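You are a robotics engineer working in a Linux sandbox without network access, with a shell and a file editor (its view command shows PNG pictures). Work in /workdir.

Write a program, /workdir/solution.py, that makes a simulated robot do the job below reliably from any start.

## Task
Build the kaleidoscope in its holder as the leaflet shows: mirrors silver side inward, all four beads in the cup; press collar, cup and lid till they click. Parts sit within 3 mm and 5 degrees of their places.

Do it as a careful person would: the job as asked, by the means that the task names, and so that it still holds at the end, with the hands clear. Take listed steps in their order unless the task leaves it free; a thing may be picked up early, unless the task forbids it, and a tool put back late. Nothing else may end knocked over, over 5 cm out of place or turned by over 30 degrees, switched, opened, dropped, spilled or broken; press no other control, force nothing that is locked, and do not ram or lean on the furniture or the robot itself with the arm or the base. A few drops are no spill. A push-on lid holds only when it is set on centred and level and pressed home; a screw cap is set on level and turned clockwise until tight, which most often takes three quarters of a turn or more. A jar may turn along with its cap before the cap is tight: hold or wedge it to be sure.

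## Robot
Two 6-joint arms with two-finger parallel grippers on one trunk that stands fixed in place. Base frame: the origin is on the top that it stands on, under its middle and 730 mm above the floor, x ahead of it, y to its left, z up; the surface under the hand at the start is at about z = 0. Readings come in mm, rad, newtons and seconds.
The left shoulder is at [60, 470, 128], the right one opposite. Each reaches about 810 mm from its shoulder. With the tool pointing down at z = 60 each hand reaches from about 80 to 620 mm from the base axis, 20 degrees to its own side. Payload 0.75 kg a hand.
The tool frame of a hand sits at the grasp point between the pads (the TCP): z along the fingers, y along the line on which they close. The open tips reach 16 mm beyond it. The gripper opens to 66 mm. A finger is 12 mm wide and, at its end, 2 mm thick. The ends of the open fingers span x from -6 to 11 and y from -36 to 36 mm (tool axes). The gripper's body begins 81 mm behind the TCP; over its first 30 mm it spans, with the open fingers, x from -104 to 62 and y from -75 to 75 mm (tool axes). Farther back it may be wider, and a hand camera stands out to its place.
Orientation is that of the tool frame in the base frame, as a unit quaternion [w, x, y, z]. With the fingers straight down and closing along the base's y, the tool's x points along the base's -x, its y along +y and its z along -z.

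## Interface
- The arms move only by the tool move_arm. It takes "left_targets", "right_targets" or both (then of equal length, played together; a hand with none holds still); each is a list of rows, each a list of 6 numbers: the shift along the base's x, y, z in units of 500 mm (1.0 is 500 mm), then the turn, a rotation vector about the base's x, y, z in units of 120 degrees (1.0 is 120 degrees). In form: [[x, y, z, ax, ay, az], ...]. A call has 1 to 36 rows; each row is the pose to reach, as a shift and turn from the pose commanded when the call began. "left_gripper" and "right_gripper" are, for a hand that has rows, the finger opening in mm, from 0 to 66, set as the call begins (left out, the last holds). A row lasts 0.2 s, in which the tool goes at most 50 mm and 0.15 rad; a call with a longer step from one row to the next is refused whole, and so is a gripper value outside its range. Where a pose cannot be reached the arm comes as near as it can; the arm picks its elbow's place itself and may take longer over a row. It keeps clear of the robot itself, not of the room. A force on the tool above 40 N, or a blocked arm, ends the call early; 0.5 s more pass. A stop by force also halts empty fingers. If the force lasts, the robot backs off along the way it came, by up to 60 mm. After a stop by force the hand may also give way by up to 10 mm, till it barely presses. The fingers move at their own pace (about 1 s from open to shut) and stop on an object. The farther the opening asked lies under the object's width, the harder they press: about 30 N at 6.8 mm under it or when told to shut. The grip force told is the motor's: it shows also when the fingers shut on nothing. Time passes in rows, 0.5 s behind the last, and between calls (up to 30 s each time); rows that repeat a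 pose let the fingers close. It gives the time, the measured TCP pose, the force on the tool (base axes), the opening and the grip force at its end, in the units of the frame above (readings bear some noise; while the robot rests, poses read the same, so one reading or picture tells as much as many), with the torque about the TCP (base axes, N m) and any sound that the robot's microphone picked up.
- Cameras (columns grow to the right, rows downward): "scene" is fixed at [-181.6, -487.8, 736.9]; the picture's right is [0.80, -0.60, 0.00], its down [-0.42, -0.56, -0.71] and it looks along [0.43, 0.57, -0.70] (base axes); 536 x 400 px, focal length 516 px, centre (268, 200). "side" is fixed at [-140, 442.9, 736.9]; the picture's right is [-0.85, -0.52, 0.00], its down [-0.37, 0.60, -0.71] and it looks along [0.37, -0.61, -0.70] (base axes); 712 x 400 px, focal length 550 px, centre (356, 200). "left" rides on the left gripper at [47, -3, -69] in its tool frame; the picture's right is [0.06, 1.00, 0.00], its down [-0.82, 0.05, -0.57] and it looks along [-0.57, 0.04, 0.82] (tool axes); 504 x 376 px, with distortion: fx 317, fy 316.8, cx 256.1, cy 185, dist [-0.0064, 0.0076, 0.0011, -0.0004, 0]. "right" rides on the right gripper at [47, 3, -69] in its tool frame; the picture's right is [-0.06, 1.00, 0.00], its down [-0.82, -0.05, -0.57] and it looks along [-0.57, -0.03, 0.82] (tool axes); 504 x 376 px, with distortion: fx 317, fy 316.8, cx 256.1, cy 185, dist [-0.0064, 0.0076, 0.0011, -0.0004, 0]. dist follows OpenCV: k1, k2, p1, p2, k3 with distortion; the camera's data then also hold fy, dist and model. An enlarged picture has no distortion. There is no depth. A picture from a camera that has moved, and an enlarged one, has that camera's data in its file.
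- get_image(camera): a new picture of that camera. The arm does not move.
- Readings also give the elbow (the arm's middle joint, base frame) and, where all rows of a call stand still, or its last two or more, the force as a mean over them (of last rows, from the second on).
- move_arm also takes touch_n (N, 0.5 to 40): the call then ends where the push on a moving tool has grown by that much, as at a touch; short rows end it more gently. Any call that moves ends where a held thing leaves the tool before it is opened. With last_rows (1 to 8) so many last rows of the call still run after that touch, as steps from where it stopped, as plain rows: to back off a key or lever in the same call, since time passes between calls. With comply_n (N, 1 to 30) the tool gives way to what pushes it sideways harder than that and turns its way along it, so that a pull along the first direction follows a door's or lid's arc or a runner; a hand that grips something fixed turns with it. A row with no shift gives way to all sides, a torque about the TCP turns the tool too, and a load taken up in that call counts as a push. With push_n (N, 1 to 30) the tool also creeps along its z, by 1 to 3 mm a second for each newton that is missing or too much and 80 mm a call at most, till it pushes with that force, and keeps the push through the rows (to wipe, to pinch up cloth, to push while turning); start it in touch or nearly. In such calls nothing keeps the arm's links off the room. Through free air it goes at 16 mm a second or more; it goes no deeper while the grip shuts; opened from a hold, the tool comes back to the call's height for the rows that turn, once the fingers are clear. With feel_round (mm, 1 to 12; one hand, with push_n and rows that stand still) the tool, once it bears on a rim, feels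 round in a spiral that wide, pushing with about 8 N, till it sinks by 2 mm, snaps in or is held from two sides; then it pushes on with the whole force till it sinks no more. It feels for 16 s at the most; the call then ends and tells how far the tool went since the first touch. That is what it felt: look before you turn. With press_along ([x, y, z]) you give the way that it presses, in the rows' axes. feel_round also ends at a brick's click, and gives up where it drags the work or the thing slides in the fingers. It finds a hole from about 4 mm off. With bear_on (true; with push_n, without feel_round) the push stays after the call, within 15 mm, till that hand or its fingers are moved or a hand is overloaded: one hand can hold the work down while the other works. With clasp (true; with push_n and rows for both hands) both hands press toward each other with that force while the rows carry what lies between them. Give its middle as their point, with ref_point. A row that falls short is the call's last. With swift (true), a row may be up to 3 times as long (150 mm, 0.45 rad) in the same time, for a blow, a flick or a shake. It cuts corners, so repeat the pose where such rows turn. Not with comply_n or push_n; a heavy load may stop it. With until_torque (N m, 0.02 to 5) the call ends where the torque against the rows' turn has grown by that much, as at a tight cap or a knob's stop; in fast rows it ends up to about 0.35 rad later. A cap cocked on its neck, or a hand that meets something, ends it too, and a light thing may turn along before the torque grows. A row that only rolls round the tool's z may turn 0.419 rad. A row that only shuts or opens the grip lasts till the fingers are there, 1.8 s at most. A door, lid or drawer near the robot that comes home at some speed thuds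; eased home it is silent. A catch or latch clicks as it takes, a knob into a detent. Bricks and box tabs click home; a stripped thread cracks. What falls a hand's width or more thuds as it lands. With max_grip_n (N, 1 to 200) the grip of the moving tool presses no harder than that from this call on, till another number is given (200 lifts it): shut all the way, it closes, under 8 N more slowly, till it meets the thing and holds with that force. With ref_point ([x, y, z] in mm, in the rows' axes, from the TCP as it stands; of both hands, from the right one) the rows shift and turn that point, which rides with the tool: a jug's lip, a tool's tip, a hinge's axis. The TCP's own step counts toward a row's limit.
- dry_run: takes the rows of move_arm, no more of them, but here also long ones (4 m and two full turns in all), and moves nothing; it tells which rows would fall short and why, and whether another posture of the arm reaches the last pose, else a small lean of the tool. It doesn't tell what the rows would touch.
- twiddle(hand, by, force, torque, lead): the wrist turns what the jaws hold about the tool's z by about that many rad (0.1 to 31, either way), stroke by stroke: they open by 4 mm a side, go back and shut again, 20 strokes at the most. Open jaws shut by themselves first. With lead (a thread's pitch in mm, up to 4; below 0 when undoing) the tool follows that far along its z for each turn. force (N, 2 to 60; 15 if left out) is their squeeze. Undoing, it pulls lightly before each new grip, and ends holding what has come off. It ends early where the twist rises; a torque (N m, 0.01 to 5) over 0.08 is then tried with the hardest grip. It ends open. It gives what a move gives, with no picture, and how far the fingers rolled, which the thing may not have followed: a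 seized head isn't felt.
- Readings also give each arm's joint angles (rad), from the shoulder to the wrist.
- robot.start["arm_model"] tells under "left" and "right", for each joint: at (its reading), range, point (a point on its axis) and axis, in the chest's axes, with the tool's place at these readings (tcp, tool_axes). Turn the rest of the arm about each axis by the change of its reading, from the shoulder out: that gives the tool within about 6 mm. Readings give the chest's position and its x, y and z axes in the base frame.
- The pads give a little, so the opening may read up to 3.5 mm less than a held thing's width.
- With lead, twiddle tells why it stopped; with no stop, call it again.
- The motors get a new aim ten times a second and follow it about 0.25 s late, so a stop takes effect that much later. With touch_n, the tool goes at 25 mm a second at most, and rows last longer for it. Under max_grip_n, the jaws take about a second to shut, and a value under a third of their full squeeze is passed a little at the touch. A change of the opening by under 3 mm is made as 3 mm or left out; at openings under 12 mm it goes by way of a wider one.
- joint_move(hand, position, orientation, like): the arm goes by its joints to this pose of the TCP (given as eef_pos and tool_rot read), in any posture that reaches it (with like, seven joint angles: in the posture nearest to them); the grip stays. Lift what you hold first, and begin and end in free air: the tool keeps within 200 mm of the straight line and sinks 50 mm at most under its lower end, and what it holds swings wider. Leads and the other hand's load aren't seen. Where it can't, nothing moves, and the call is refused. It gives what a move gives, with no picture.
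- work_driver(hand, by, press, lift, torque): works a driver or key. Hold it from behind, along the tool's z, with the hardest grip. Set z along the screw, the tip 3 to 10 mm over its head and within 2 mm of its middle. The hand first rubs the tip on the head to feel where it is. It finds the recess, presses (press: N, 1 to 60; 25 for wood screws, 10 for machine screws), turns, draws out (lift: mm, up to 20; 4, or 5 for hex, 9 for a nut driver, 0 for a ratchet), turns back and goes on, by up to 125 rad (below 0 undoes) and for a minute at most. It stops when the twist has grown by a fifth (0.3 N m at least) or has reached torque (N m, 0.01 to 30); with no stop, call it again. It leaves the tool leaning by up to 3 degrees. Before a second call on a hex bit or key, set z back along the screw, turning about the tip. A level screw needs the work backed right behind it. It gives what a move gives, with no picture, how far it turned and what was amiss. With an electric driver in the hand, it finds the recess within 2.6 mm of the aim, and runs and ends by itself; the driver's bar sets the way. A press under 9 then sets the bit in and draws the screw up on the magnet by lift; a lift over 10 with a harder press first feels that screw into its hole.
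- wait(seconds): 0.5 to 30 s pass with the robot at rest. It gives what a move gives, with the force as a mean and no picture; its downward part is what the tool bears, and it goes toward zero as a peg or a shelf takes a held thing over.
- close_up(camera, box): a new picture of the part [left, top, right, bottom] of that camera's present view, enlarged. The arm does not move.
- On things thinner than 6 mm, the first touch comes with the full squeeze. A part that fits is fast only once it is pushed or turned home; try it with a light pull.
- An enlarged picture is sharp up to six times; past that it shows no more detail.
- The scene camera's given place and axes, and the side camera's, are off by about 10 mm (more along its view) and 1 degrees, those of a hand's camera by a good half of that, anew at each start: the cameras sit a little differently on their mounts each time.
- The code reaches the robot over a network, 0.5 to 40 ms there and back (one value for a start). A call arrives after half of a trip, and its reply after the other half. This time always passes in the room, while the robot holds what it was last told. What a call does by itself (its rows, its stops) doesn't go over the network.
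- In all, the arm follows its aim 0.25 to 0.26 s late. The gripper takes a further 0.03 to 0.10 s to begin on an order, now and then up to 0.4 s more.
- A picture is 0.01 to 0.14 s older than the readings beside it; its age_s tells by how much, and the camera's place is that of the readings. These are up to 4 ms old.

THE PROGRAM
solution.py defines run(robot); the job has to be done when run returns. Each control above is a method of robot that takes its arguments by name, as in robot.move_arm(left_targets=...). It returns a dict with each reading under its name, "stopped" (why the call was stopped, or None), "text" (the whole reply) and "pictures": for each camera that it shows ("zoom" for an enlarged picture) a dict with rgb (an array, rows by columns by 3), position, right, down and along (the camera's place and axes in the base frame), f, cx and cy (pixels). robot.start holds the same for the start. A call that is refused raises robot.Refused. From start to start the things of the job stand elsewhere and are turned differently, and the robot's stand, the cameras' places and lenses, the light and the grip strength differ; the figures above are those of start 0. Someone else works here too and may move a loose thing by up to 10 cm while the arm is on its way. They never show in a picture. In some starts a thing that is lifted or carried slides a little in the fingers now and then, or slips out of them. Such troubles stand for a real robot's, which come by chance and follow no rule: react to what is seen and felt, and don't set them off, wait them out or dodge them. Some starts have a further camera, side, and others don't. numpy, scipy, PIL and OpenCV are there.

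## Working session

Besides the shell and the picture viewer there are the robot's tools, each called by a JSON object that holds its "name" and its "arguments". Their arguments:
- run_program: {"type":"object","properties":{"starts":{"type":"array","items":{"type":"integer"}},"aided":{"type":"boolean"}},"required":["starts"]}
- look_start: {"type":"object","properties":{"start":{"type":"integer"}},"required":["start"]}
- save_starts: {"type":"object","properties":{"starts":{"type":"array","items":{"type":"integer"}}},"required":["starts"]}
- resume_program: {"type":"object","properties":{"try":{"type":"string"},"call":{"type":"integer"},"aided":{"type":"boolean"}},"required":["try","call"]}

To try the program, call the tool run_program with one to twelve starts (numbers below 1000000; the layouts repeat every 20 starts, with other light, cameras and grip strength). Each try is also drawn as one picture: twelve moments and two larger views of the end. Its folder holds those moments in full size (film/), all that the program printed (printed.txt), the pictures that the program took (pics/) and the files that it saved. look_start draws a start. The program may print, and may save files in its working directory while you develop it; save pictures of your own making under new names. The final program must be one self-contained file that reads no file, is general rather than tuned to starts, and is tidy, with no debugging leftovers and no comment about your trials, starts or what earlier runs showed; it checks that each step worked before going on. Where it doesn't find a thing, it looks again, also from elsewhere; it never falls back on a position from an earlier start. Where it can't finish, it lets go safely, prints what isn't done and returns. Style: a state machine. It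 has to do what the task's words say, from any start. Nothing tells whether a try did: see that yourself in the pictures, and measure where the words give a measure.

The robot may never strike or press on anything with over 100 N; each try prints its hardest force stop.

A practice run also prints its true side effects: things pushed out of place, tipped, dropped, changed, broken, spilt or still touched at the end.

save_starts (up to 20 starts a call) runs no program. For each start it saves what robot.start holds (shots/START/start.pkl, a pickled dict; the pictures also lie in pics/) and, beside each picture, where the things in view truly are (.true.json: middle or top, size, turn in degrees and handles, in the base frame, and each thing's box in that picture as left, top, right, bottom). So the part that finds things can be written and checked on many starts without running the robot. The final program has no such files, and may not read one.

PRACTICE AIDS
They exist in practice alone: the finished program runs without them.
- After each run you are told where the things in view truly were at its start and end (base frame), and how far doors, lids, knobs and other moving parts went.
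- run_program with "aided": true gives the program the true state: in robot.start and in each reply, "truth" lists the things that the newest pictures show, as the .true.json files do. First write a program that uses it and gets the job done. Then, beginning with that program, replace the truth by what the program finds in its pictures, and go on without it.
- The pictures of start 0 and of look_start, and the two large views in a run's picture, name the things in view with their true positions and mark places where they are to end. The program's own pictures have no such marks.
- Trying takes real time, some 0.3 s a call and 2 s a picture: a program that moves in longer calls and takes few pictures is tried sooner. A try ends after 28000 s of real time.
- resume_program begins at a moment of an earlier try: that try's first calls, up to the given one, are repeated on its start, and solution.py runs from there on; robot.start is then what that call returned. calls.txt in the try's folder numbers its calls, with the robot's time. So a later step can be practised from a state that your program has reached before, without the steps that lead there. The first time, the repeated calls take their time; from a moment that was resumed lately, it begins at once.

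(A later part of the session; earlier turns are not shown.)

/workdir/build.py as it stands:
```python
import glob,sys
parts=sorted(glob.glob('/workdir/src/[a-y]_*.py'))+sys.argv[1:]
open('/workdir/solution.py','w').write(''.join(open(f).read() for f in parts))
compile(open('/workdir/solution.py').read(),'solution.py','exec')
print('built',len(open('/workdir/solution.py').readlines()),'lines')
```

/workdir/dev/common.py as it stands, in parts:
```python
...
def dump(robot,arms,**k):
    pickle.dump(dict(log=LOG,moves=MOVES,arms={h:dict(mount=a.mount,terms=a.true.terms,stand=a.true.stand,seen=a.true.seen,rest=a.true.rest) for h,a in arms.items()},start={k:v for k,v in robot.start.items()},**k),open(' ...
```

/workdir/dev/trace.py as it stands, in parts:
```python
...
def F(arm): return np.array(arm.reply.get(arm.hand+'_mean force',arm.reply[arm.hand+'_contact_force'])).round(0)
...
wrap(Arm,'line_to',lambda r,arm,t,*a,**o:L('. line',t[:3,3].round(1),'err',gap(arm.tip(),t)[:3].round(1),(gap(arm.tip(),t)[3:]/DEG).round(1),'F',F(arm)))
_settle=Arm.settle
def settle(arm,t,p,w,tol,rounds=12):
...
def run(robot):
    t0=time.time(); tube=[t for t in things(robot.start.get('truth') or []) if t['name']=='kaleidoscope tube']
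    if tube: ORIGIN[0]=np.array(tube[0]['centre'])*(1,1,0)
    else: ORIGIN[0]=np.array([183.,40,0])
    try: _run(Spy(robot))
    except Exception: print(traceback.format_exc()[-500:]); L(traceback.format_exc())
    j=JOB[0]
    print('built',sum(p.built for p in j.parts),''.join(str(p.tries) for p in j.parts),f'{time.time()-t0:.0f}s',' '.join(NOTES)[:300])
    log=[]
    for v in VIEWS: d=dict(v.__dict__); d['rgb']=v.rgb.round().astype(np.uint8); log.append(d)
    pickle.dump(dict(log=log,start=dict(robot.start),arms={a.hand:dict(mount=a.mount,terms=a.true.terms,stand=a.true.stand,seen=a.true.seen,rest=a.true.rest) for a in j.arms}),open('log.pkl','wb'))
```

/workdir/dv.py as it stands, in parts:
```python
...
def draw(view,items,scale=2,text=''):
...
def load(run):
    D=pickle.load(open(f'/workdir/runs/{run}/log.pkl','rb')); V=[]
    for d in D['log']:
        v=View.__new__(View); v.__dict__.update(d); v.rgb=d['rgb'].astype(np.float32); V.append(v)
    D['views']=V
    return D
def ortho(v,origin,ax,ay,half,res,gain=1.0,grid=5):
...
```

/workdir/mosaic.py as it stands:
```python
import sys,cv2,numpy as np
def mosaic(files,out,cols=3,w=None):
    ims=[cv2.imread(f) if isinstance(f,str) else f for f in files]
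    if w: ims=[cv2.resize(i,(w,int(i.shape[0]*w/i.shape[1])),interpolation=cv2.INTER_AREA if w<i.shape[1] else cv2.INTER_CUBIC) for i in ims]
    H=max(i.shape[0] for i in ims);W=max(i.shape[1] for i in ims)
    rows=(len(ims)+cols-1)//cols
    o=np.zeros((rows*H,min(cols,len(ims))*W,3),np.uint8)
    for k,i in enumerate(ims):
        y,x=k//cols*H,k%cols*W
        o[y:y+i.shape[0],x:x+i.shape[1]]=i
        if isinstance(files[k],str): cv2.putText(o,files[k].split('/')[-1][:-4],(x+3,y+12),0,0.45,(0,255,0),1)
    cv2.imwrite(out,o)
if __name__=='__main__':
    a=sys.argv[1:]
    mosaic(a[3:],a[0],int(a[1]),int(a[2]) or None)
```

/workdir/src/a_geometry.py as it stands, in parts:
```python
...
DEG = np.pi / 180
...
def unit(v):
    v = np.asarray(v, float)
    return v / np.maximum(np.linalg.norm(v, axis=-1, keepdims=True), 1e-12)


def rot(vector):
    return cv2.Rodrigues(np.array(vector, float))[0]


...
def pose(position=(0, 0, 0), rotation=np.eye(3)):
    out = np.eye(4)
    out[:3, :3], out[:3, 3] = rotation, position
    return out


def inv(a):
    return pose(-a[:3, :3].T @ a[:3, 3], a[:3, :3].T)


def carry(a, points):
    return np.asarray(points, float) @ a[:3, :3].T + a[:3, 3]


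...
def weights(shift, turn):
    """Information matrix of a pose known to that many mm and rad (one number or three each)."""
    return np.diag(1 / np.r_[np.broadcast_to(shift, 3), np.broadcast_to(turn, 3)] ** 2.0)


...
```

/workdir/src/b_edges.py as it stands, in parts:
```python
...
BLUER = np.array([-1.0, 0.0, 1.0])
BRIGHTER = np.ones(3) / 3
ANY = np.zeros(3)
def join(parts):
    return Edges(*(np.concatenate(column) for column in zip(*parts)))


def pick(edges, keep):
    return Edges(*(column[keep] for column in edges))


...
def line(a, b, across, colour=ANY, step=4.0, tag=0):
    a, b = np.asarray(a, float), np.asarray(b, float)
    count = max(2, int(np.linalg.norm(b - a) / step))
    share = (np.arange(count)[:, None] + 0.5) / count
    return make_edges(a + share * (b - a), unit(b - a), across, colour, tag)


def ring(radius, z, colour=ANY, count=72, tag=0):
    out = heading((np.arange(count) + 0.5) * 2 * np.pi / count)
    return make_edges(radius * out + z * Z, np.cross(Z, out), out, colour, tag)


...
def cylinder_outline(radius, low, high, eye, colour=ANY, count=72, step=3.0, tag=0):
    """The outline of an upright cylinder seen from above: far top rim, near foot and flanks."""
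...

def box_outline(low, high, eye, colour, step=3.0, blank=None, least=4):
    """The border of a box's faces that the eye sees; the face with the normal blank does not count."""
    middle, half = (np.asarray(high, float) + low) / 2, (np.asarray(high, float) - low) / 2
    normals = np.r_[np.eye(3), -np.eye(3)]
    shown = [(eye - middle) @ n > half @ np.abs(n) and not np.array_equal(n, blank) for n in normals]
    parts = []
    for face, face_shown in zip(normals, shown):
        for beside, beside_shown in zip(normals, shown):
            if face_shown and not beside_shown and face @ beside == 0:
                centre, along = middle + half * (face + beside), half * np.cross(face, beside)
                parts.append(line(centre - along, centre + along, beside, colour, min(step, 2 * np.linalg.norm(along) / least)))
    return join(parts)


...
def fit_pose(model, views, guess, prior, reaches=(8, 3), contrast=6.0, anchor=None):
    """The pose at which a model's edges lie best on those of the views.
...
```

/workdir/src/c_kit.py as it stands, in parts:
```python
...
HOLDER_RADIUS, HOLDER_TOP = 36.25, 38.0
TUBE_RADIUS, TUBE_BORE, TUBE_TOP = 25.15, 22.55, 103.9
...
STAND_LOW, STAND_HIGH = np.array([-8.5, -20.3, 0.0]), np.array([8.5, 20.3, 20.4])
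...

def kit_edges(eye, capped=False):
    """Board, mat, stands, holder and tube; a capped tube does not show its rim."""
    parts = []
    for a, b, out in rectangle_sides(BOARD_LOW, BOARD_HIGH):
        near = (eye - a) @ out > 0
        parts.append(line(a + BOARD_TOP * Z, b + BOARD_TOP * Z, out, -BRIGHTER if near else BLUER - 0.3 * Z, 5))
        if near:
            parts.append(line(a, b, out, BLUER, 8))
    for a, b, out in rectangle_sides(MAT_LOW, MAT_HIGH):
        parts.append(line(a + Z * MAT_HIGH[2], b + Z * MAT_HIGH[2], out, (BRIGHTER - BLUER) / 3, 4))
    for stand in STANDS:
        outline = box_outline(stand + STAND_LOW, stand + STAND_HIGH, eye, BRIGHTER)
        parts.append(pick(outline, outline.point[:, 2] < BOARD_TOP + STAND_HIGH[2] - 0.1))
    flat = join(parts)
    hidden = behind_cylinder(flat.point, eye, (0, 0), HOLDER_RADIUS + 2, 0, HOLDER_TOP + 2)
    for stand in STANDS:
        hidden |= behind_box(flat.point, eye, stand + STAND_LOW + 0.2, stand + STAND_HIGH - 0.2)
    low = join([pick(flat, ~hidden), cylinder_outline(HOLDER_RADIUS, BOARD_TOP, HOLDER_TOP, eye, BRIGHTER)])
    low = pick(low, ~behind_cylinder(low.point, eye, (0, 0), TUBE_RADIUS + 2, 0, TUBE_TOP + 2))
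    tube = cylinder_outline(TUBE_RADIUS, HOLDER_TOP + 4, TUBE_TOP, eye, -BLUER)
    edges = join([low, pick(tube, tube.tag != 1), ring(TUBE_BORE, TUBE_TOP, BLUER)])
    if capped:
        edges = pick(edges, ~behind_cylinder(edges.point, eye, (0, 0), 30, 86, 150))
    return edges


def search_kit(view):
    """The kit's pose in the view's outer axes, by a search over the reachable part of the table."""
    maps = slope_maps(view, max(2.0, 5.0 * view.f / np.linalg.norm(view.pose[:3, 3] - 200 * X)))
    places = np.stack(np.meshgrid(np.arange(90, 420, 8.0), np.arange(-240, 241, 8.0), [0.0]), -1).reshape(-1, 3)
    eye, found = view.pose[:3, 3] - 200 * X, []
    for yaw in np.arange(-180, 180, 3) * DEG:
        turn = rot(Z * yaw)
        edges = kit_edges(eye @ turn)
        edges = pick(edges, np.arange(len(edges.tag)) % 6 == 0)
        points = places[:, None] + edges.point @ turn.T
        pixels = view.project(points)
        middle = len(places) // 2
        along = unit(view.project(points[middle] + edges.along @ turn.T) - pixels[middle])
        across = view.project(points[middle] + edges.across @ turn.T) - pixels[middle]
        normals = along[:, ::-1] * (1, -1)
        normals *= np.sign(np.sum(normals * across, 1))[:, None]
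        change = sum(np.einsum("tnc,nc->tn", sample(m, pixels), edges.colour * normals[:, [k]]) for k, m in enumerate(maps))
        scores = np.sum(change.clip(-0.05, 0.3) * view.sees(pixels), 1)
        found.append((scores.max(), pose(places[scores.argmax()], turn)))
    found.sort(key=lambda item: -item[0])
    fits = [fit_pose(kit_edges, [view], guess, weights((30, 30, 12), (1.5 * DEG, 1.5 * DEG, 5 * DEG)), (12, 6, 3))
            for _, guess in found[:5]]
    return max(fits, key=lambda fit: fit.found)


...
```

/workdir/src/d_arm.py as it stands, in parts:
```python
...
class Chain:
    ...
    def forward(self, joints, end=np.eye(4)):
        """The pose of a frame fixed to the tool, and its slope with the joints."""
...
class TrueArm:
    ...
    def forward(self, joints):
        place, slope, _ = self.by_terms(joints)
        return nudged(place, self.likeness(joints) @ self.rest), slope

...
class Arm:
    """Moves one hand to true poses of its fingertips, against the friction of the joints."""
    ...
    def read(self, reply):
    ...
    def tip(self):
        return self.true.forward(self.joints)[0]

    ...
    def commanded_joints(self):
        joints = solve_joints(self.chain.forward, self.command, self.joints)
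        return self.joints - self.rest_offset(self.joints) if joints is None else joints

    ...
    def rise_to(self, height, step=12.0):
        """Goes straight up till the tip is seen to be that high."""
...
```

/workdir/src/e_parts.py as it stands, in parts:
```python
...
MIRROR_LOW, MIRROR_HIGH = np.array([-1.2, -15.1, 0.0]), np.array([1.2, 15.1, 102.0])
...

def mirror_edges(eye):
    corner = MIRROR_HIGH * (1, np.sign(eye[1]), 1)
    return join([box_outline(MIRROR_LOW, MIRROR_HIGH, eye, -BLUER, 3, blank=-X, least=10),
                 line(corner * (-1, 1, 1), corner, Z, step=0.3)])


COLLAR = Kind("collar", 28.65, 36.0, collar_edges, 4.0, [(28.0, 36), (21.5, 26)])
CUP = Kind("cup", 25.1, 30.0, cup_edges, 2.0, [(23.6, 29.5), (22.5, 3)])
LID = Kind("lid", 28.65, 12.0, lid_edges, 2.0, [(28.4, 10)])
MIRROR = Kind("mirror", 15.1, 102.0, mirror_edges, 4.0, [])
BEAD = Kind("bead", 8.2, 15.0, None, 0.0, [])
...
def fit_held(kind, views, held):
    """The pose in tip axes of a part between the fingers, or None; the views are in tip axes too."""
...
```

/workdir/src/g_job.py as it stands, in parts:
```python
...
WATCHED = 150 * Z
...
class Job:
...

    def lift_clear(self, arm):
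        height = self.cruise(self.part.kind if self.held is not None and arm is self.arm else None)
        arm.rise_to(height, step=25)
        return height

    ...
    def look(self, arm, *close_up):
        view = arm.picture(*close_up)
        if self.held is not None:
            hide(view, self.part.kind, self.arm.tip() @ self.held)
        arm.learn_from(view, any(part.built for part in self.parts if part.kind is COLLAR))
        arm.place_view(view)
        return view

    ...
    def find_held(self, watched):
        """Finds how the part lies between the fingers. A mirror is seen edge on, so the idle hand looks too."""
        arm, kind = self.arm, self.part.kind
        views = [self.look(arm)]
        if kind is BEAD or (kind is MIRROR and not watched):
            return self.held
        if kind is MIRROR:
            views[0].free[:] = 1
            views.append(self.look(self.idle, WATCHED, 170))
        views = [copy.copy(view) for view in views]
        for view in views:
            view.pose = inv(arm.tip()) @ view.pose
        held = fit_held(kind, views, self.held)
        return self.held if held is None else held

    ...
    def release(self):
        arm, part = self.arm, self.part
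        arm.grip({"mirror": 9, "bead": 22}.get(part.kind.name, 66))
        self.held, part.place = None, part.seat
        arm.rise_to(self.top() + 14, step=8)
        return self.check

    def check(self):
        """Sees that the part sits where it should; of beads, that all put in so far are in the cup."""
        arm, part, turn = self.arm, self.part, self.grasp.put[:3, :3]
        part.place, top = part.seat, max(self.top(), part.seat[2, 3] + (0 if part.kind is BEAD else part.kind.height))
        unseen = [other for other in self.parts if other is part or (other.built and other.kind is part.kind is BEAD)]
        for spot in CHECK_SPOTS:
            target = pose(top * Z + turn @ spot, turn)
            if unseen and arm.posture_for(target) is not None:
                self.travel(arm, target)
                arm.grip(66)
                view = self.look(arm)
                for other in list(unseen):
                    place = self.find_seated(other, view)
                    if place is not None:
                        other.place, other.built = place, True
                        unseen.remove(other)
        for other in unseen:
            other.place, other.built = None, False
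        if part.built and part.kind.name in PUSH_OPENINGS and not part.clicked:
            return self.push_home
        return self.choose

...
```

```bash
cd /workdir; cat > dev/z_obs.py <<'E'
from dv import *
ims=[]
for run in RUNSEL:
    V=load(run)['views']; seen={}
    for k,v in enumerate(V):
        if v.state=='aim' and v.f>400 and hasattr(v,'found'):
            seen[v.part]=seen.get(v.part,0)+1
            if seen[v.part]==2:
                v.free[:]=1; ims.append(draw(v,[(mirror_edges,v.tip@v.found),(kit_edges,np.eye(4))],1.25*376/v.height,f'{run[-3:]} {k}'))
mosaic(ims,'pics/m.png',3)
E
(echo "RUNSEL=['013_start203','013_start208']"; cat dev/z_obs.py) | python3 -; sed -n '/^aim mirror 1/,/^choose/p;/^aim mirror 3/,/^release/p' runs/013_start203/log.txt | cut -c1-175 | head -90
```

```text
aim mirror 1 left t=87 n=33
. learn v14 (184, 0.93) [-0.1 0.1 -0.5] [ 0.1 -0.1 0.2]
. learn v15 (289, 0.83) [0.2 0.6 1.2] [ 0. -0.1 0.1]
. held [ 1.19 0.18 83.38] z[ 0.04 -0.07] yaw 89.8 | true [ 12. -1. 179.] yaw -90.0 tilt 1 est-true [-0.1 0.8 4. ]
. line [ 11.7 -1.2 195.3] err [ 0.1 -0.9 0.4] [-0.1 -0.2 0. ] F [ 0. -2. 4.]
. settle 4 [ 0.5 -1. 0.4] -> [ 0.4 0.2 -1.4]
. learn v16 (178, 0.9) [ 0. -0.2 -0.1] [ 0. 0. -0.]
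. learn v17 (271, 0.83) [0.3 0.1 0.1] [0. 0. 0.1]
. held [ 0.72 0.53 85.97] z[-0.13 -0.28] yaw 89.4 | true [ 12. -1. 157.] yaw -90.0 tilt 0 est-true [0.3 0.2 1.8]
. line [ 11.7 -0.5 193.9] err [-0.3 -2. -2.6] [ 0.2 0. -0.2] F [ 4. -12. 2.]
. settle 5 [-0.4 -1.8 -2.6] -> [ 0.3 -0.3 -2.7]
insert mirror 1 left t=100 n=44
. line [ 11.7 -0.5 182.9] err [ 0.8 -1.2 -0.4] [0.1 0. 0.1] F [ 6. -13. 4.]
. line [ 11.7 -0.5 151. ] err [ 0.8 -0.5 -0.1] [-0.1 -0.2 0.3] F [ 4. -13. 3.]
. line [ 11.7 -0.5 106.9] err [-0.5 -0.2 2.5] [-0.5 0.1 -0. ] F [ 1. -2. 2.]
release mirror 1 left t=105 n=47
. grip 9 -> 8.5 0.0
. line [ 10.9 0.1 132. ] err [-0.1 0.7 -2.8] [ 0.3 -0. -0.2] F [ 1. -1. -5.]
check mirror 1 left t=108 n=49
. line [ 10.8 0.8 158. ] err [-0.1 0. -1.7] [ 0.1 0. -0. ] F [ 0. -1. -6.]
. line [ -0.2 12. 156. ] err [ 0.8 -0.1 2.1] [-0.2 -0.1 0.2] F [ 2. -4. -0.]
. grip 66 -> 65.9 0.1
. learn v18 (410, 0.91) [ 0.1 0.3 -0.4] [-0. 0. -0.1]
. learn v19 (217, 0.81) [0.5 0.3 0.2] [-0. 0. 0.1]
. seated mirror 1 [11.81 -0.62 16.19] z[-0.01 -0.19] yaw -0.9 | true [12. -1. 67.] yaw -91.0 tilt 0 est-true [-0.2 0.2 0.2] tube [ 0. -1. 58.] -91.0 0
choose mirror 1 left t=114 n=53
aim mirror 3 left t=189 n=96
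. learn v34 (227, 0.97) [ 0.1 1.1 -0.6] [-0.2 0.1 0. ]
. learn v35 (274, 0.78) [0.1 0.1 1. ] [ 0.1 -0.1 -0.1]
. held [ 0.04 0.63 87.49] z[-0.47 -0.44] yaw 89.4 | true [ -6. -12. 182.] yaw 150.0 tilt 0 est-true [-0.2 1.2 -1.3]
. settle 3 [-0.1 -1.4 17.9] -> [ 0.3 0.1 16.3]
. line [ -5.3 -10.6 199.4] err [-0.2 -1.2 1.4] [-0.5 -0.1 -0.2] F [1. 0. 4.]
. settle 2 [-0. -1.9 1.4] -> [-0.4 -0.3 0.5]
. learn v36 (223, 0.93) [ 0. 0. -0.1] [-0.1 -0. 0. ]
. learn v37 (273, 0.85) [ 0.2 -0. 0.3] [ 0. -0. -0.]
. held [ 0.1 0.49 86.79] z[-0.38 -0.32] yaw 89.6 | true [ -6. -12. 165.] yaw 149.0 tilt 1 est-true [-0.1 1.6 -1. ]
. line [ -5.5 -10.4 194.7] err [ 0.1 -0.5 0.5] [-0.1 -0. 0.3] F [ 1. -4. 5.]
. settle 7 [ 0.1 -0.6 0.5] -> [ 0.1 -0.2 -2.1]
insert mirror 3 left t=204 n=110
. line [ -5.5 -10.4 183.7] err [ 0.9 -0.4 5.2] [-0.7 -0.3 0. ] F [ 4. -13. 8.]
. line [ -4.6 -10.9 204.7] err [ 0.3 1.4 -1.1] [ 0.1 -0.2 -0. ] F [-3. 10. -6.]
aim mirror 3 left t=207 n=112
. learn v38 (239, 0.96) [-0.1 0.1 -0. ] [0. 0. 0.]
. learn v39 (277, 0.85) [ 0.1 -0. 0.2] [ 0. -0. -0.]
. held [-0.11 0.57 85.99] z[-0.25 -0.36] yaw 89.4 | true [ -4. -11. 168.] yaw 150.0 tilt 0 est-true [-0.5 1.5 0.6]
. settle 2 [1.6 0.3 5.7] -> [-0. 0.2 5.4]
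. line [ -5.5 -10.4 197.9] err [-0. -0.5 1.1] [-0.4 0.1 -0. ] F [ 1. -4. 4.]
. settle 7 [-0.2 -1.1 1.1] -> [ 0.4 0.1 -0.6]
. learn v40 (232, 0.94) [ 0. -0. -0.] [-0. -0. -0.]
. learn v41 (261, 0.82) [ 0. -0. 0.1] [ 0. -0. -0.]
. held [ 0.14 0.46 86.01] z[-0.34 -0.28] yaw 89.5 | true [ -5. -12. 162.] yaw 149.0 tilt 1 est-true [-0.1 1.8 0.2]
. line [ -5.6 -10.4 193.9] err [ 0. -0.6 -2.2] [ 0. -0.3 0.2] F [ 3. -7. 5.]
. settle 8 [ 0.5 -0.5 -2.2] -> [-0.5 -0.4 -2.3]
insert mirror 3 left t=226 n=131
. line [ -5.6 -10.4 182.9] err [ 1.3 -0.7 5.6] [-0.8 -0.1 -0.2] F [ 3. -12. 8.]
. line [ -4.3 -11.1 203.9] err [-0.3 0.6 -0.9] [ 0.2 0.1 -0. ] F [-2. 12. -6.]
aim mirror 3 left t=229 n=133
. learn v42 (236, 0.94) [-0. 0. -0.] [0. 0. 0.]
. learn v43 (260, 0.8) [ 0. -0. 0.1] [ 0. -0. -0.]
. held [ 0.13 0.43 85.87] z[-0.32 -0.27] yaw 89.5 | true [ -5. -12. 168.] yaw 149.0 tilt 0 est-true [0. 1.3 0.2]
. line [ -5.5 -11.3 197.8] err [ 2.4 -0.1 -1.5] [-0.1 -0.1 0.2] F [-1. 3. 0.]
. settle 5 [ 2.6 -0.3 -1.5] -> [ 0.1 0.4 -3.5]
. learn v44 (232, 0.94) [ 0.1 -0. -0. ] [-0. -0. 0.]
. learn v45 (258, 0.82) [ 0. -0. 0.] [ 0. -0. 0.]
. held [ 0.89 0.49 85.75] z[-0.7 -0.31] yaw 89.7 | true [ -5. -13. 159.] yaw 150.0 tilt 1 est-true [-0.2 1.6 0.5]
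. line [ -5.7 -11.2 193.7] err [-0. -1.2 -1.3] [-0. -0.1 -0.2] F [ 4. -14. 4.]
. settle 6 [ 0.1 -1.2 -1.3] -> [ 0.2 -0.1 -0.5]
insert mirror 3 left t=243 n=146
. line [ -5.7 -11.2 182.7] err [-0.4 -2.1 5.8] [-1. -0. -0.1] F [ 4. -11. 9.]
. line [ -6.1 -13.3 203.7] err [ 0.5 0.2 -1. ] [ 0.1 -0.1 0. ] F [-3. 11. -6.]
aim mirror 3 left t=245 n=148
. learn v46 (230, 0.93) [-0. -0. -0.] [-0. 0. 0.]
. learn v47 (267, 0.83) [ 0. -0. 0.1] [ 0. -0. 0.]
. held [ 0.12 0.4 85.72] z[-0.32 -0.28] yaw 89.2 | true [ -6. -15. 167.] yaw 150.0 tilt 0 est-true [-0.1 1.6 0.9]
. settle 3 [-0.9 -4.5 5. ] -> [-0.7 0. 5. ]
. line [ -5. -9.7 197.6] err [ 2. -0.9 -2.7] [ 0.1 -0.1 0.4] F [ 4. -16. 4.]
. settle 3 [ 2.1 -0.7 -2.7] -> [ 0.1 0. -3. ]
. learn v48 (232, 0.95) [-0. 0. 0.] [0. 0. 0.]
. learn v49 (264, 0.83) [ 0. -0. 0.] [ 0. -0. 0.]
. held [ 0.22 0.42 85.51] z[-0.29 -0.27] yaw 89.4 | true [ -5. -11. 160.] yaw 149.0 tilt 1 est-true [-0.4 1.1 0.1]
. line [ -5.2 -9.6 193.4] err [-1. -0.9 -1.8] [ 0.2 -0. -0.2] F [ 5. -14. 4.]
. settle 2 [-0.9 -0.6 -1.8] -> [-0.3 -0.4 -2.3]
insert mirror 3 left t=257 n=158
. line [ -5.2 -9.6 182.4] err [-0. -0. -0.9] [ 0.1 0.2 -0.1] F [ 3. -14. 4.]
. line [ -5.2 -9.6 150.5] err [ 0.5 -0.3 1.6] [-0.3 -0.1 -0. ] F [ 3. -12. 4.]
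. line [ -5.2 -9.6 106.9] err [ 0.3 -0.1 2.3] [-0. -0. 0.1] F [-0. -2. 4.]
release mirror 3 left t=262 n=161
```

View /workdir/pics/m.png

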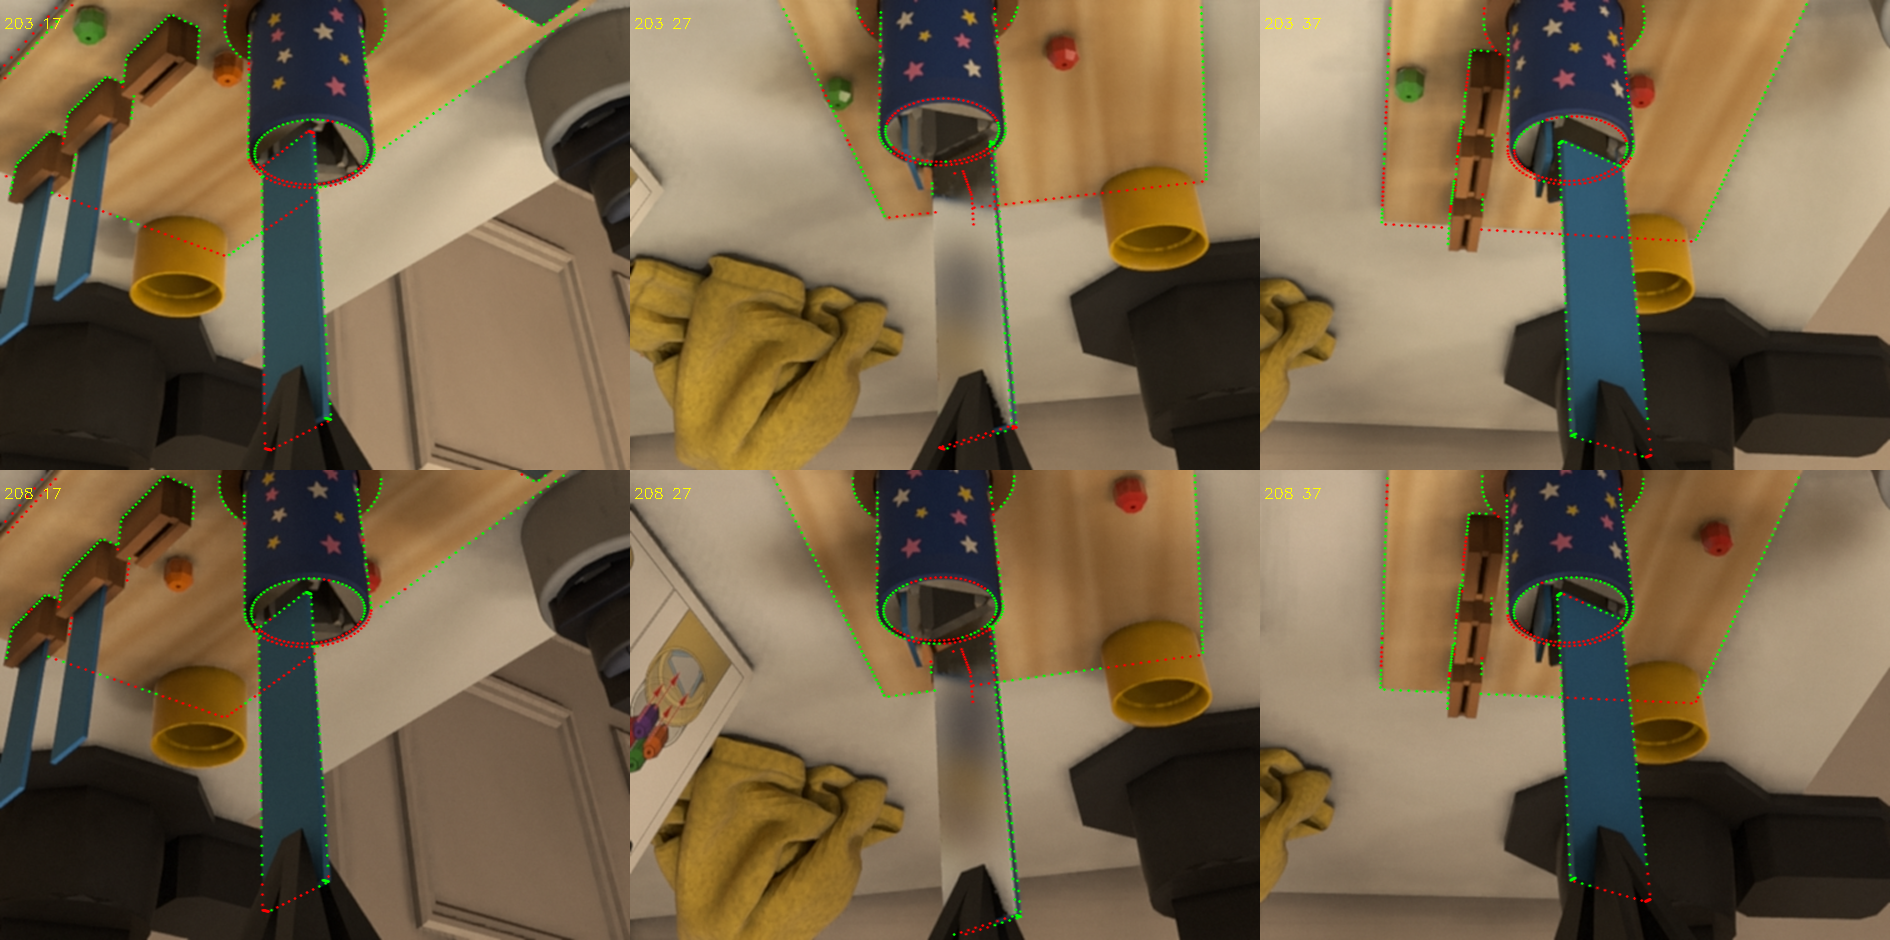

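```bash
cd /workdir; cat > dev/z_rim.py <<'E'
from dv import *
def tube_model(eye):
    t=cylinder_outline(TUBE_RADIUS,HOLDER_TOP+4,TUBE_TOP,eye,-BLUER)
    return join([pick(t,t.tag!=1),ring(TUBE_BORE,TUBE_TOP,BLUER)])
ims=[]
for run,ks in SEL:
    V=load(run)['views']
    for k in ks:
        v=V[k]; f=fit_pose(tube_model,[v],np.eye(4),weights((1,1,.1),(.7*DEG,.7*DEG,.01)),(5,2))
        print(run[-3:],k,carry(f.pose,Z*TUBE_TOP),f.found,round(f.share,2))
        im=ortho(v,Z*TUBE_TOP,X,Y,30,7.5,1.6,grid=100)
        U=lambda p:tuple(np.round((np.array([p[0]+30,30-p[1]])*7.5)*16).astype(int))
        for r in(TUBE_RADIUS,TUBE_BORE):
            for p in ring(r,0).point: cv2.circle(im,U(p),12,(0,255,0),-1,cv2.LINE_AA,4)
        for a in range(3):
            P=carry(pose(rotation=rot(Z*a*120*DEG)),np.array([[10.6,-15.1,0],[13,-15.1,0],[13,15.1,0],[10.6,15.1,0]]))
            cv2.polylines(im,[np.array([U(p) for p in P])],True,(0,0,255),1,cv2.LINE_AA,4)
        cv2.putText(im,f'{run[-3:]} {k}',(3,14),0,.5,(0,255,255)); ims.append(im)
mosaic(ims,'pics/m.png',4)
E
(echo "SEL=[('013_start203',[16,18,26,36,40,44,48]),('013_start208',[36])]"; cat dev/z_rim.py) | python3 -
```

```text
203 16 [ -0.02   0.09 103.92] 97 0.94
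203 18 [ -0.04  -0.17 103.94] 154 0.96
203 26 [  0.01  -0.04 103.91] 101 0.86
203 36 [ -0.11   0.19 103.84] 102 0.85
203 40 [ -0.16   0.27 103.83] 106 0.85
203 44 [ -0.42   0.24 103.84] 104 0.84
203 48 [  0.06   0.07 103.83] 108 0.87
208 36 [ -0.03   0.01 103.84] 134 0.84
```

View /workdir/pics/m.png

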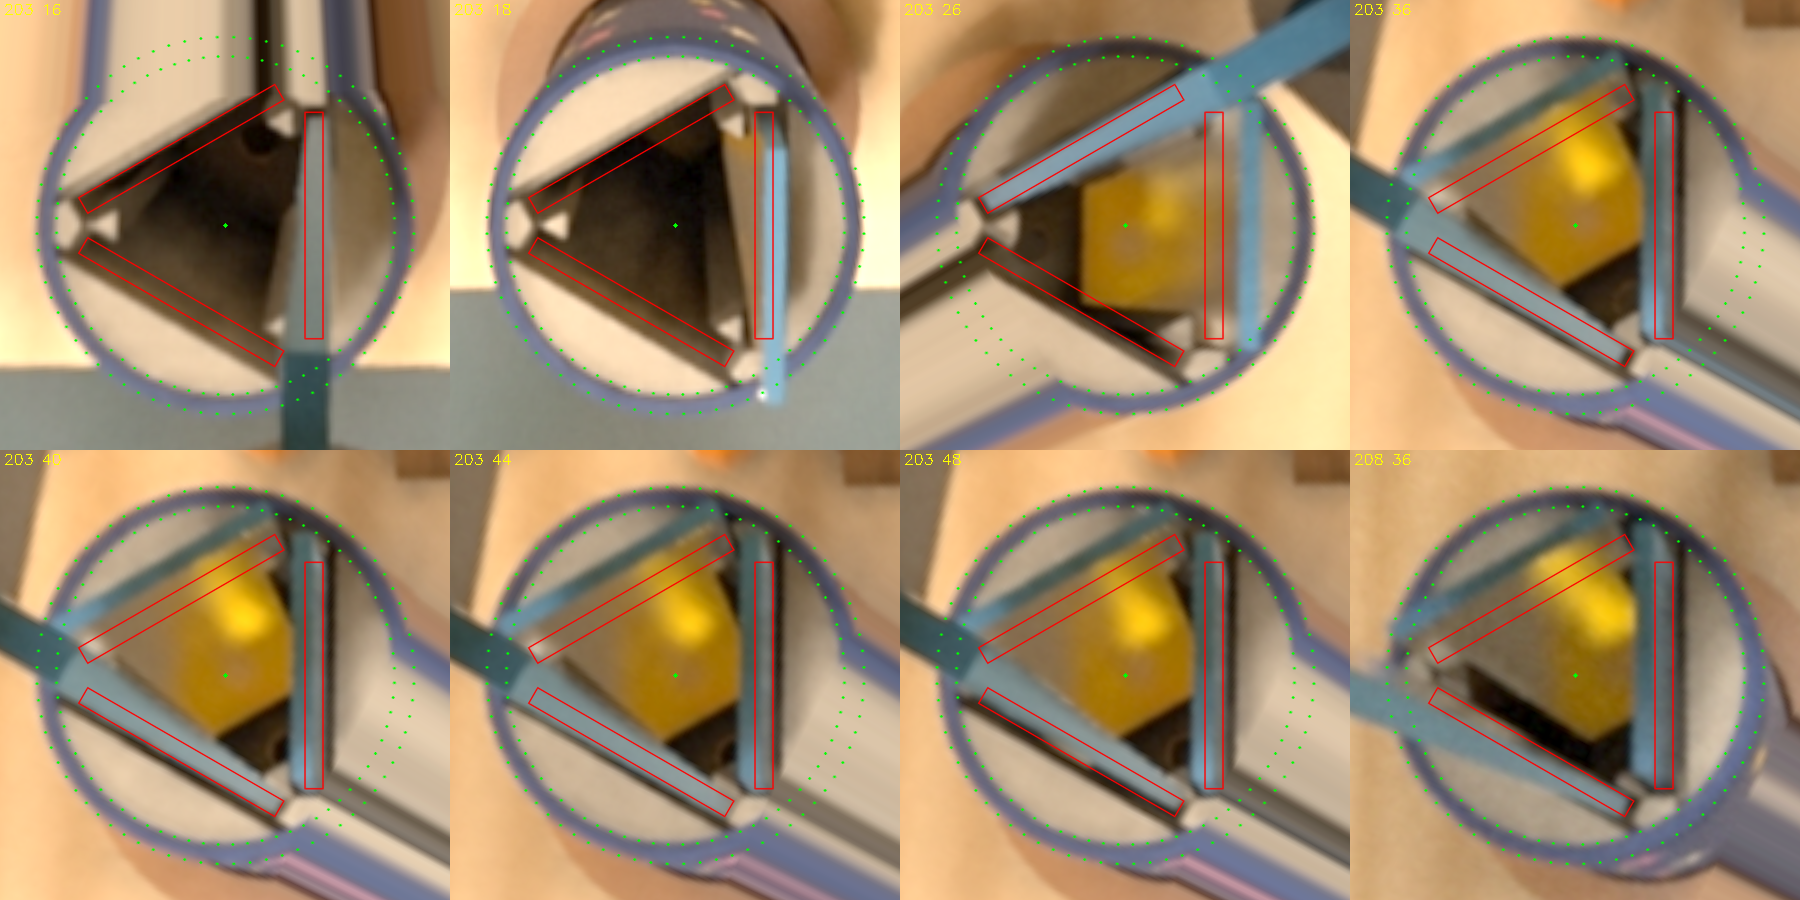

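```bash
cd /workdir; cat > dev/an_ins.py <<'E'
import re,glob,numpy as np
np.set_printoptions(precision=1,suppress=True,linewidth=200)
num=lambda s:np.array([float(x) for x in s.split()])
R=[]
for f in sorted(sum([glob.glob(f'runs/{p}*/log.txt') for p in PRE],[])):
    L=open(f).read().split('\n')
    for i,l in enumerate(L):
        if l.startswith('insert mirror'):
            m=re.findall(r'\[([^\]]*)\]',L[i+1])
            if not L[i+1].startswith('. line'): continue
            k=int(l.split()[2])-1; a=np.radians(120*k); n=np.array([np.cos(a),np.sin(a)]); t=np.array([-n[1],n[0]])
            e=num(m[1]); r=np.radians(num(m[2])); foot=e+np.cross(r,[0,0,-88])
            s=re.findall(r'\[([^\]]*)\]',L[i-1]); b=num(s[1]) if L[i-1].startswith('. settle') else np.zeros(3)
            R.append(np.r_[k,foot[:2],foot[:2]@n,foot[:2]@t,e[2],b])
R=np.array(R); ok=R[:,5]<4
print(len(R),ok.sum())
for k in range(3):
    s=ok&(R[:,0]==k); print(k,s.sum(),((~ok)&(R[:,0]==k)).sum(),'mean x y across along',R[s,1:5].mean(0),'sd',R[s,1:5].std(0))
print(R[~ok])
E
(echo "PRE=['011','012','013']"; cat dev/an_ins.py) | python3 -
```

```text
53 36
0 10 3 mean x y across along [ 0.2 -0.7  0.2 -0.7] sd [0.4 0.7 0.4 0.7]
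1 10 7 mean x y across along [ 0.1 -0.4 -0.4  0.1] sd [0.4 0.4 0.3 0.5]
2 16 7 mean x y across along [ 0.1 -0.4  0.3  0.3] sd [0.6 0.7 0.6 0.6]
[[  2.   -0.5  -3.6   3.4   1.3   6.    0.2   0.    3.8]
 [  2.   -0.2  -3.6   3.2   1.6   6.2  -0.2   0.2  -0.2]
 [  0.    2.1  -5.2   2.1  -5.2   6.5  -0.   -0.    2.4]
 [  2.    0.3  -1.8   1.4   1.2   5.5   0.    0.    0. ]
 [  1.    0.8  -2.6  -2.7   0.6   5.8  -0.6   0.2   0.3]
 [  0.    0.9  -3.2   0.9  -3.2   6.9  -0.1   0.4   4.1]
 [  0.    1.1  -3.5   1.1  -3.5   7.1   0.3  -0.1  -0.2]
 [  1.    0.9  -1.3  -1.6  -0.1   6.2   0.4   0.2   0.7]
 [  1.   -4.1  -5.5  -2.7   6.3  11.    0.2   0.4   3.6]
 [  1.  -10.7 -10.6  -3.8  14.6  18.1  -0.2   0.2  13.5]
 [  1.   -1.8  -5.1  -3.5   4.1  10.5   0.    0.    0. ]
 [  1.   -9.5  -8.4  -2.5  12.4   7.6   0.2  -0.1   3.2]
 [  1.    0.3  -7.3  -6.5   3.4  15.2  -3.   -0.7   6.1]
 [  2.    1.4  -1.5   0.6   1.9   5.2   0.1  -0.2  -2.1]
 [  2.    1.5  -1.9   0.9   2.2   5.6  -0.5  -0.4  -2.3]
 [  2.   -0.4  -3.6   3.3   1.5   5.8   0.2  -0.1  -0.5]
 [  2.   -0.3  -2.6   2.4   1.1   5.9  -0.5  -0.4  -0.2]]
```

```bash
cd /workdir; python3 - <<'E'
def sub(f,a,b,n=1):
    s=open(f).read(); assert s.count(a)>=1,(f,a); open(f,'w').write(s.replace(a,b,n))
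s=open('src/e_parts.py').read()
a=s.index('def mirror_edges'); b=s.index('COLLAR = Kind')
s=s[:a]+'''def mirror_edges(eye):
    """The outline of the blue back and sides, and that of the silver face unless it is seen at a graze."""
    edges = box_outline(MIRROR_LOW, MIRROR_HIGH, eye, -BLUER, blank=-X)
    if -eye[0] > 0.25 * np.linalg.norm(eye):
        edges = join([edges, box_outline(MIRROR_LOW, MIRROR_HIGH * (-1, 1, 1), eye, ANY)])
    return edges


'''+s[b:]
open('src/e_parts.py','w').write(s)
sub('src/b_edges.py','def box_outline(low, high, eye, colour, step=3.0, blank=None, least=4):','def box_outline(low, high, eye, colour, count=24, blank=None):')
sub('src/b_edges.py','''                parts.append(line(centre - along, centre + along, beside, colour, min(step, 2 * np.linalg.norm(along) / least)))''','''                if along.any():
                    parts.append(line(centre - along, centre + along, beside, colour, max(0.6, 2 * np.linalg.norm(along) / count)))''')
sub('src/c_kit.py','''box_outline(stand + STAND_LOW, stand + STAND_HIGH, eye, BRIGHTER)''','''box_outline(stand + STAND_LOW, stand + STAND_HIGH, eye, BRIGHTER, 8)''')
sub('src/c_kit.py','''    tube = cylinder_outline(TUBE_RADIUS, HOLDER_TOP + 4, TUBE_TOP, eye, -BLUER)
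    edges = join([low, pick(tube, tube.tag != 1), ring(TUBE_BORE, TUBE_TOP, BLUER)])
''','''    edges = join([low, tube_edges(eye)])
''')
sub('src/c_kit.py','''def kit_edges(eye, capped=False):''','''def tube_edges(eye):
    outline = cylinder_outline(TUBE_RADIUS, HOLDER_TOP + 4, TUBE_TOP, eye, -BLUER)
    return join([pick(outline, outline.tag != 1), ring(TUBE_BORE, TUBE_TOP, BLUER)])


def kit_edges(eye, capped=False):''')
E
cat > dev/t_obs.py <<'E'
from dv import *
rng=np.random.default_rng(0); ims=[]
def on_tube(v):
    f=fit_pose(tube_edges,[v],np.eye(4),weights(1,0.02*DEG),(6,3,2)); w=copy.copy(v); w.pose=inv(f.pose)@v.pose
    return w,f
for run in RUNSEL:
    V=load(run)['views']; O=np.array([183,40,0])
    for k,v in enumerate(V):
        if v.state=='aim' and v.f>400 and hasattr(v,'found'):
            h=V[k-1]; ws=[]; s=''
            for u in (h,v):
                w,f=on_tube(u); s+=f'{f.pose[:3,3].round(1)}{f.share:.2f} '; w.pose=inv(v.tip)@w.pose; w.free=np.ones_like(w.free) if u is h else np.ones_like(w.free); ws.append(w)
            t=time.time(); r=fit_held(MIRROR,ws,v.held); t=time.time()-t
            c=[np.array(x['centre'])-O for x in (v.truth.get('things',v.truth) if isinstance(v.truth,dict) else v.truth) if x['name']=='mirror strip']
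            m=carry(v.tip@r,Z*51); d=min((m-x for x in c),key=np.linalg.norm)
            E=[]
            for _ in range(2):
                sl=pose(rng.uniform(-1,1,3)*[1.5,0,4]-[0,0,4],rot(Y*rng.uniform(-4,4)*DEG)); r2=fit_held(MIRROR,ws,sl@r); E.append(np.ones(3)*9 if r2 is None else (r2-r)[:3,3])
            print(run[-3:],k,v.part[-1],s,'held',r[:3,3].round(1),'old',v.found[:3,3].round(1),'e-t',d.round(1),'pert',np.abs(E).max(0).round(1))
print(t)
E
(echo "RUNSEL=['013_start203','013_start208']"; cat dev/t_obs.py) | python3 -
```

```text
203 15 1 [0.  0.1 0.4]0.93 [-1.1  1.2 -1.9]0.82  held [ 0.8  0.5 86.4] old [ 1.2  0.2 83.4] e-t [0.  0.9 1. ] pert [0.1 0.  0.1]
203 17 1 [0.  0.2 0.4]0.94 [-1.2  1.3 -1.6]0.73  held [ 0.4  0.6 86.2] old [ 0.7  0.5 86. ] e-t [0.3 0.5 1.6] pert [0.1 0.  0.1]
203 25 2 [-0.1 -0.1  0.2]0.87 [0.6 2.9 0.3]0.79  held [-0.4  0.9 85.3] old [-0.2  0.4 82.9] e-t [0.5 1.  0.4] pert [0.1 0.1 0.1]
203 27 2 [-0.  -0.   0.2]0.85 [ 0.5  2.6 -0.1]0.73  held [ 0.1 -0.1 84.6] old [-0.1  0.4 83.3] e-t [-0.   0.8  0.7] pert [0.1 0.1 0.1]
203 35 3 [-0.2  0.1 -0.8]0.82 [-0.9  0.4 -2.2]0.71  held [ 0.6  0.7 85.5] old [ 0.   0.6 87.5] e-t [0.7 0.6 0.7] pert [0.  0.  0.1]
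203 37 3 [-0.2  0.1 -0.6]0.80 [-0.7  0.7 -1.7]0.69  held [ 0.7  0.5 85.4] old [ 0.1  0.5 86.8] e-t [0.4 1.2 0.4] pert [0.  0.  0.1]
203 39 3 [ 0.   0.  -0.9]0.87 [-0.5  0.8 -1.4]0.69  held [ 0.3  0.8 85.2] old [-0.1  0.6 86. ] e-t [-0.2  1.2  1.4] pert [0.  0.  0.1]
203 41 3 [-0.3  0.3 -0.8]0.81 [-0.4  0.6 -1. ]0.65  held [ 0.7  0.7 85.4] old [ 0.1  0.5 86. ] e-t [0.3 1.4 0.8] pert [0.  0.  0.1]
203 43 3 [-0.   0.  -0.6]0.82 [-0.4  0.7 -1. ]0.66  held [ 0.4  0.4 85.4] old [ 0.1  0.4 85.9] e-t [0.2 1.2 0.6] pert [0.  0.  0.1]
203 45 3 [-0.5  0.3 -0.7]0.82 [-0.3  0.8 -0.9]0.65  held [ 1.3  0.5 85.4] old [ 0.9  0.5 85.7] e-t [0.1 1.5 0.8] pert [0.1 0.  0.1]
203 47 3 [ 0.1  0.2 -0.7]0.80 [-0.3  0.8 -0.9]0.67  held [ 0.4  0.6 85.6] old [ 0.1  0.4 85.7] e-t [0.1 1.2 1. ] pert [0. 0. 0.]
203 49 3 [-0.1  0.1 -0.7]0.81 [-0.3  0.8 -0.8]0.67  held [ 0.5  0.7 85.2] old [ 0.2  0.4 85.5] e-t [-0.3  0.9  0.5] pert [0. 0. 0.]
208 15 1 [0.1 0.2 0.7]0.92 [-0.8  1.2 -1.7]0.79  held [ 1.2  0.2 85.9] old [ 1.1  0.3 86.5] e-t [0.1 0.2 1.1] pert [0.  0.1 0.1]
208 17 1 [-0.1  0.1  0.3]0.90 [-0.8  1.2 -1.5]0.72  held [ 0.6  0.7 85.9] old [ 0.8  0.5 86.9] e-t [0.6 0.2 0.5] pert [0.1 0.2 0.2]
208 25 2 [ 0.  -0.1 -0.1]0.86 [ 0.8  2.6 -1.1]0.80  held [ 1.1  0.1 86.1] old [ 0.9 -0.1 85.6] e-t [-0.9  0.9  0.8] pert [0.1 0.1 0.1]
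208 27 2 [ 0.2  0.  -0.3]0.86 [ 0.6  2.3 -1.1]0.76  held [ 1.3 -0.2 85.7] old [ 0.9 -0.1 85.7] e-t [-0.7 -0.1  1.4] pert [0. 0. 0.]
208 35 3 [-0.  -0.  -0.5]0.82 [-0.6  0.9 -1.5]0.73  held [-0.3  0.1 86.1] old [-0.3  0.4 86.4] e-t [-0.1  0.8  0.2] pert [0.  0.  0.1]
208 37 3 [-0.1  0.1 -0.7]0.83 [-0.5  0.9 -1. ]0.69  held [-0.2  0.2 86.2] old [-0.3  0.2 86.2] e-t [-0.3  1.3  0.8] pert [0.  0.  0.1]
208 39 3 [ 0.2 -0.1 -0.6]0.83 [-0.4  1.  -0.9]0.71  held [-0.2  0.4 85.7] old [-0.5  0.3 86. ] e-t [-0.6  1.3  0.4] pert [0.1 0.  0.1]
208 41 3 [-0.3 -0.1 -0.6]0.85 [-0.4  1.  -0.7]0.70  held [ 0.1  0.1 86. ] old [-0.   0.2 85.8] e-t [-0.8  1.   0.7] pert [0. 0. 0.]
0.798983097076416
```

```bash
cd /workdir; python3 - <<'E'
def sub(f,a,b,n=1):
    s=open(f).read(); assert s.count(a)>=1,(f,a); open(f,'w').write(s.replace(a,b,n))
sub('src/c_kit.py','''def search_kit(view):''','''def centred_on_tube(view):
    """The camera's pose, shifted across its line of sight till the tube, which has some play, is at its place."""
    sight = np.r_[unit(view.pose[:3, 3] - TUBE_TOP * Z), 0, 0, 0]
    fit = fit_pose(tube_edges, [view], np.eye(4), weights(1, 0.02 * DEG) + 1e3 * np.outer(sight, sight), (6, 3, 2))
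    return inv(fit.pose) @ view.pose if fit.share > 0.5 else view.pose


def search_kit(view):''')
sub('src/g_job.py','''        if kind is MIRROR:
            views[0].free[:] = 1
            views.append(self.look(self.idle, WATCHED, 170))
        views = [copy.copy(view) for view in views]
        for view in views:
            view.pose = inv(arm.tip()) @ view.pose
''','''        if kind is MIRROR:
            views.append(self.look(self.idle, WATCHED, 170))
        views = [copy.copy(view) for view in views]
        for view in views:
            view.pose = inv(arm.tip()) @ (centred_on_tube(view) if kind is MIRROR else view.pose)
''')
sub('src/g_job.py','''        part.place, top = part.seat, max(self.top(), part.seat[2, 3] + (0 if part.kind is BEAD else part.kind.height))
''','''        part.place = None if part.kind is BEAD else part.seat
        top = self.top()
''')
sub('src/g_job.py','''        self.held, part.place = None, part.seat
        arm.rise_to(self.top() + 14, step=8)
''','''        self.held, part.place = None, None if part.kind is BEAD else part.seat
        self.lift_clear(arm, step=10)
''')
sub('src/g_job.py','''    def lift_clear(self, arm):''','''    def lift_clear(self, arm, step=25):''')
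sub('src/g_job.py','''        arm.rise_to(height, step=25)''','''        arm.rise_to(height, step)''')
t='dev/trace.py'
sub(t,'''_settle=Arm.settle''','''FOLLOW=[]
_follow=Arm.follow
def follow(arm,postures):
    j0=arm.joints.copy(); lag=arm.lag.copy(); _follow(arm,postures)
    FOLLOW.append(dict(hand=arm.hand,state=JOB[0].now,j0=j0,path=np.array(postures),j1=arm.joints.copy(),cmd=arm.commanded_joints(),lag=lag,F=F(arm),slope=arm.true.forward(arm.joints)[1]))
Arm.follow=follow
_settle=Arm.settle''')
sub(t,'pickle.dump(dict(log=log,','pickle.dump(dict(log=log,follow=FOLLOW,')
E
python3 build.py dev/trace.py
```

```text
built 1689 lines
```

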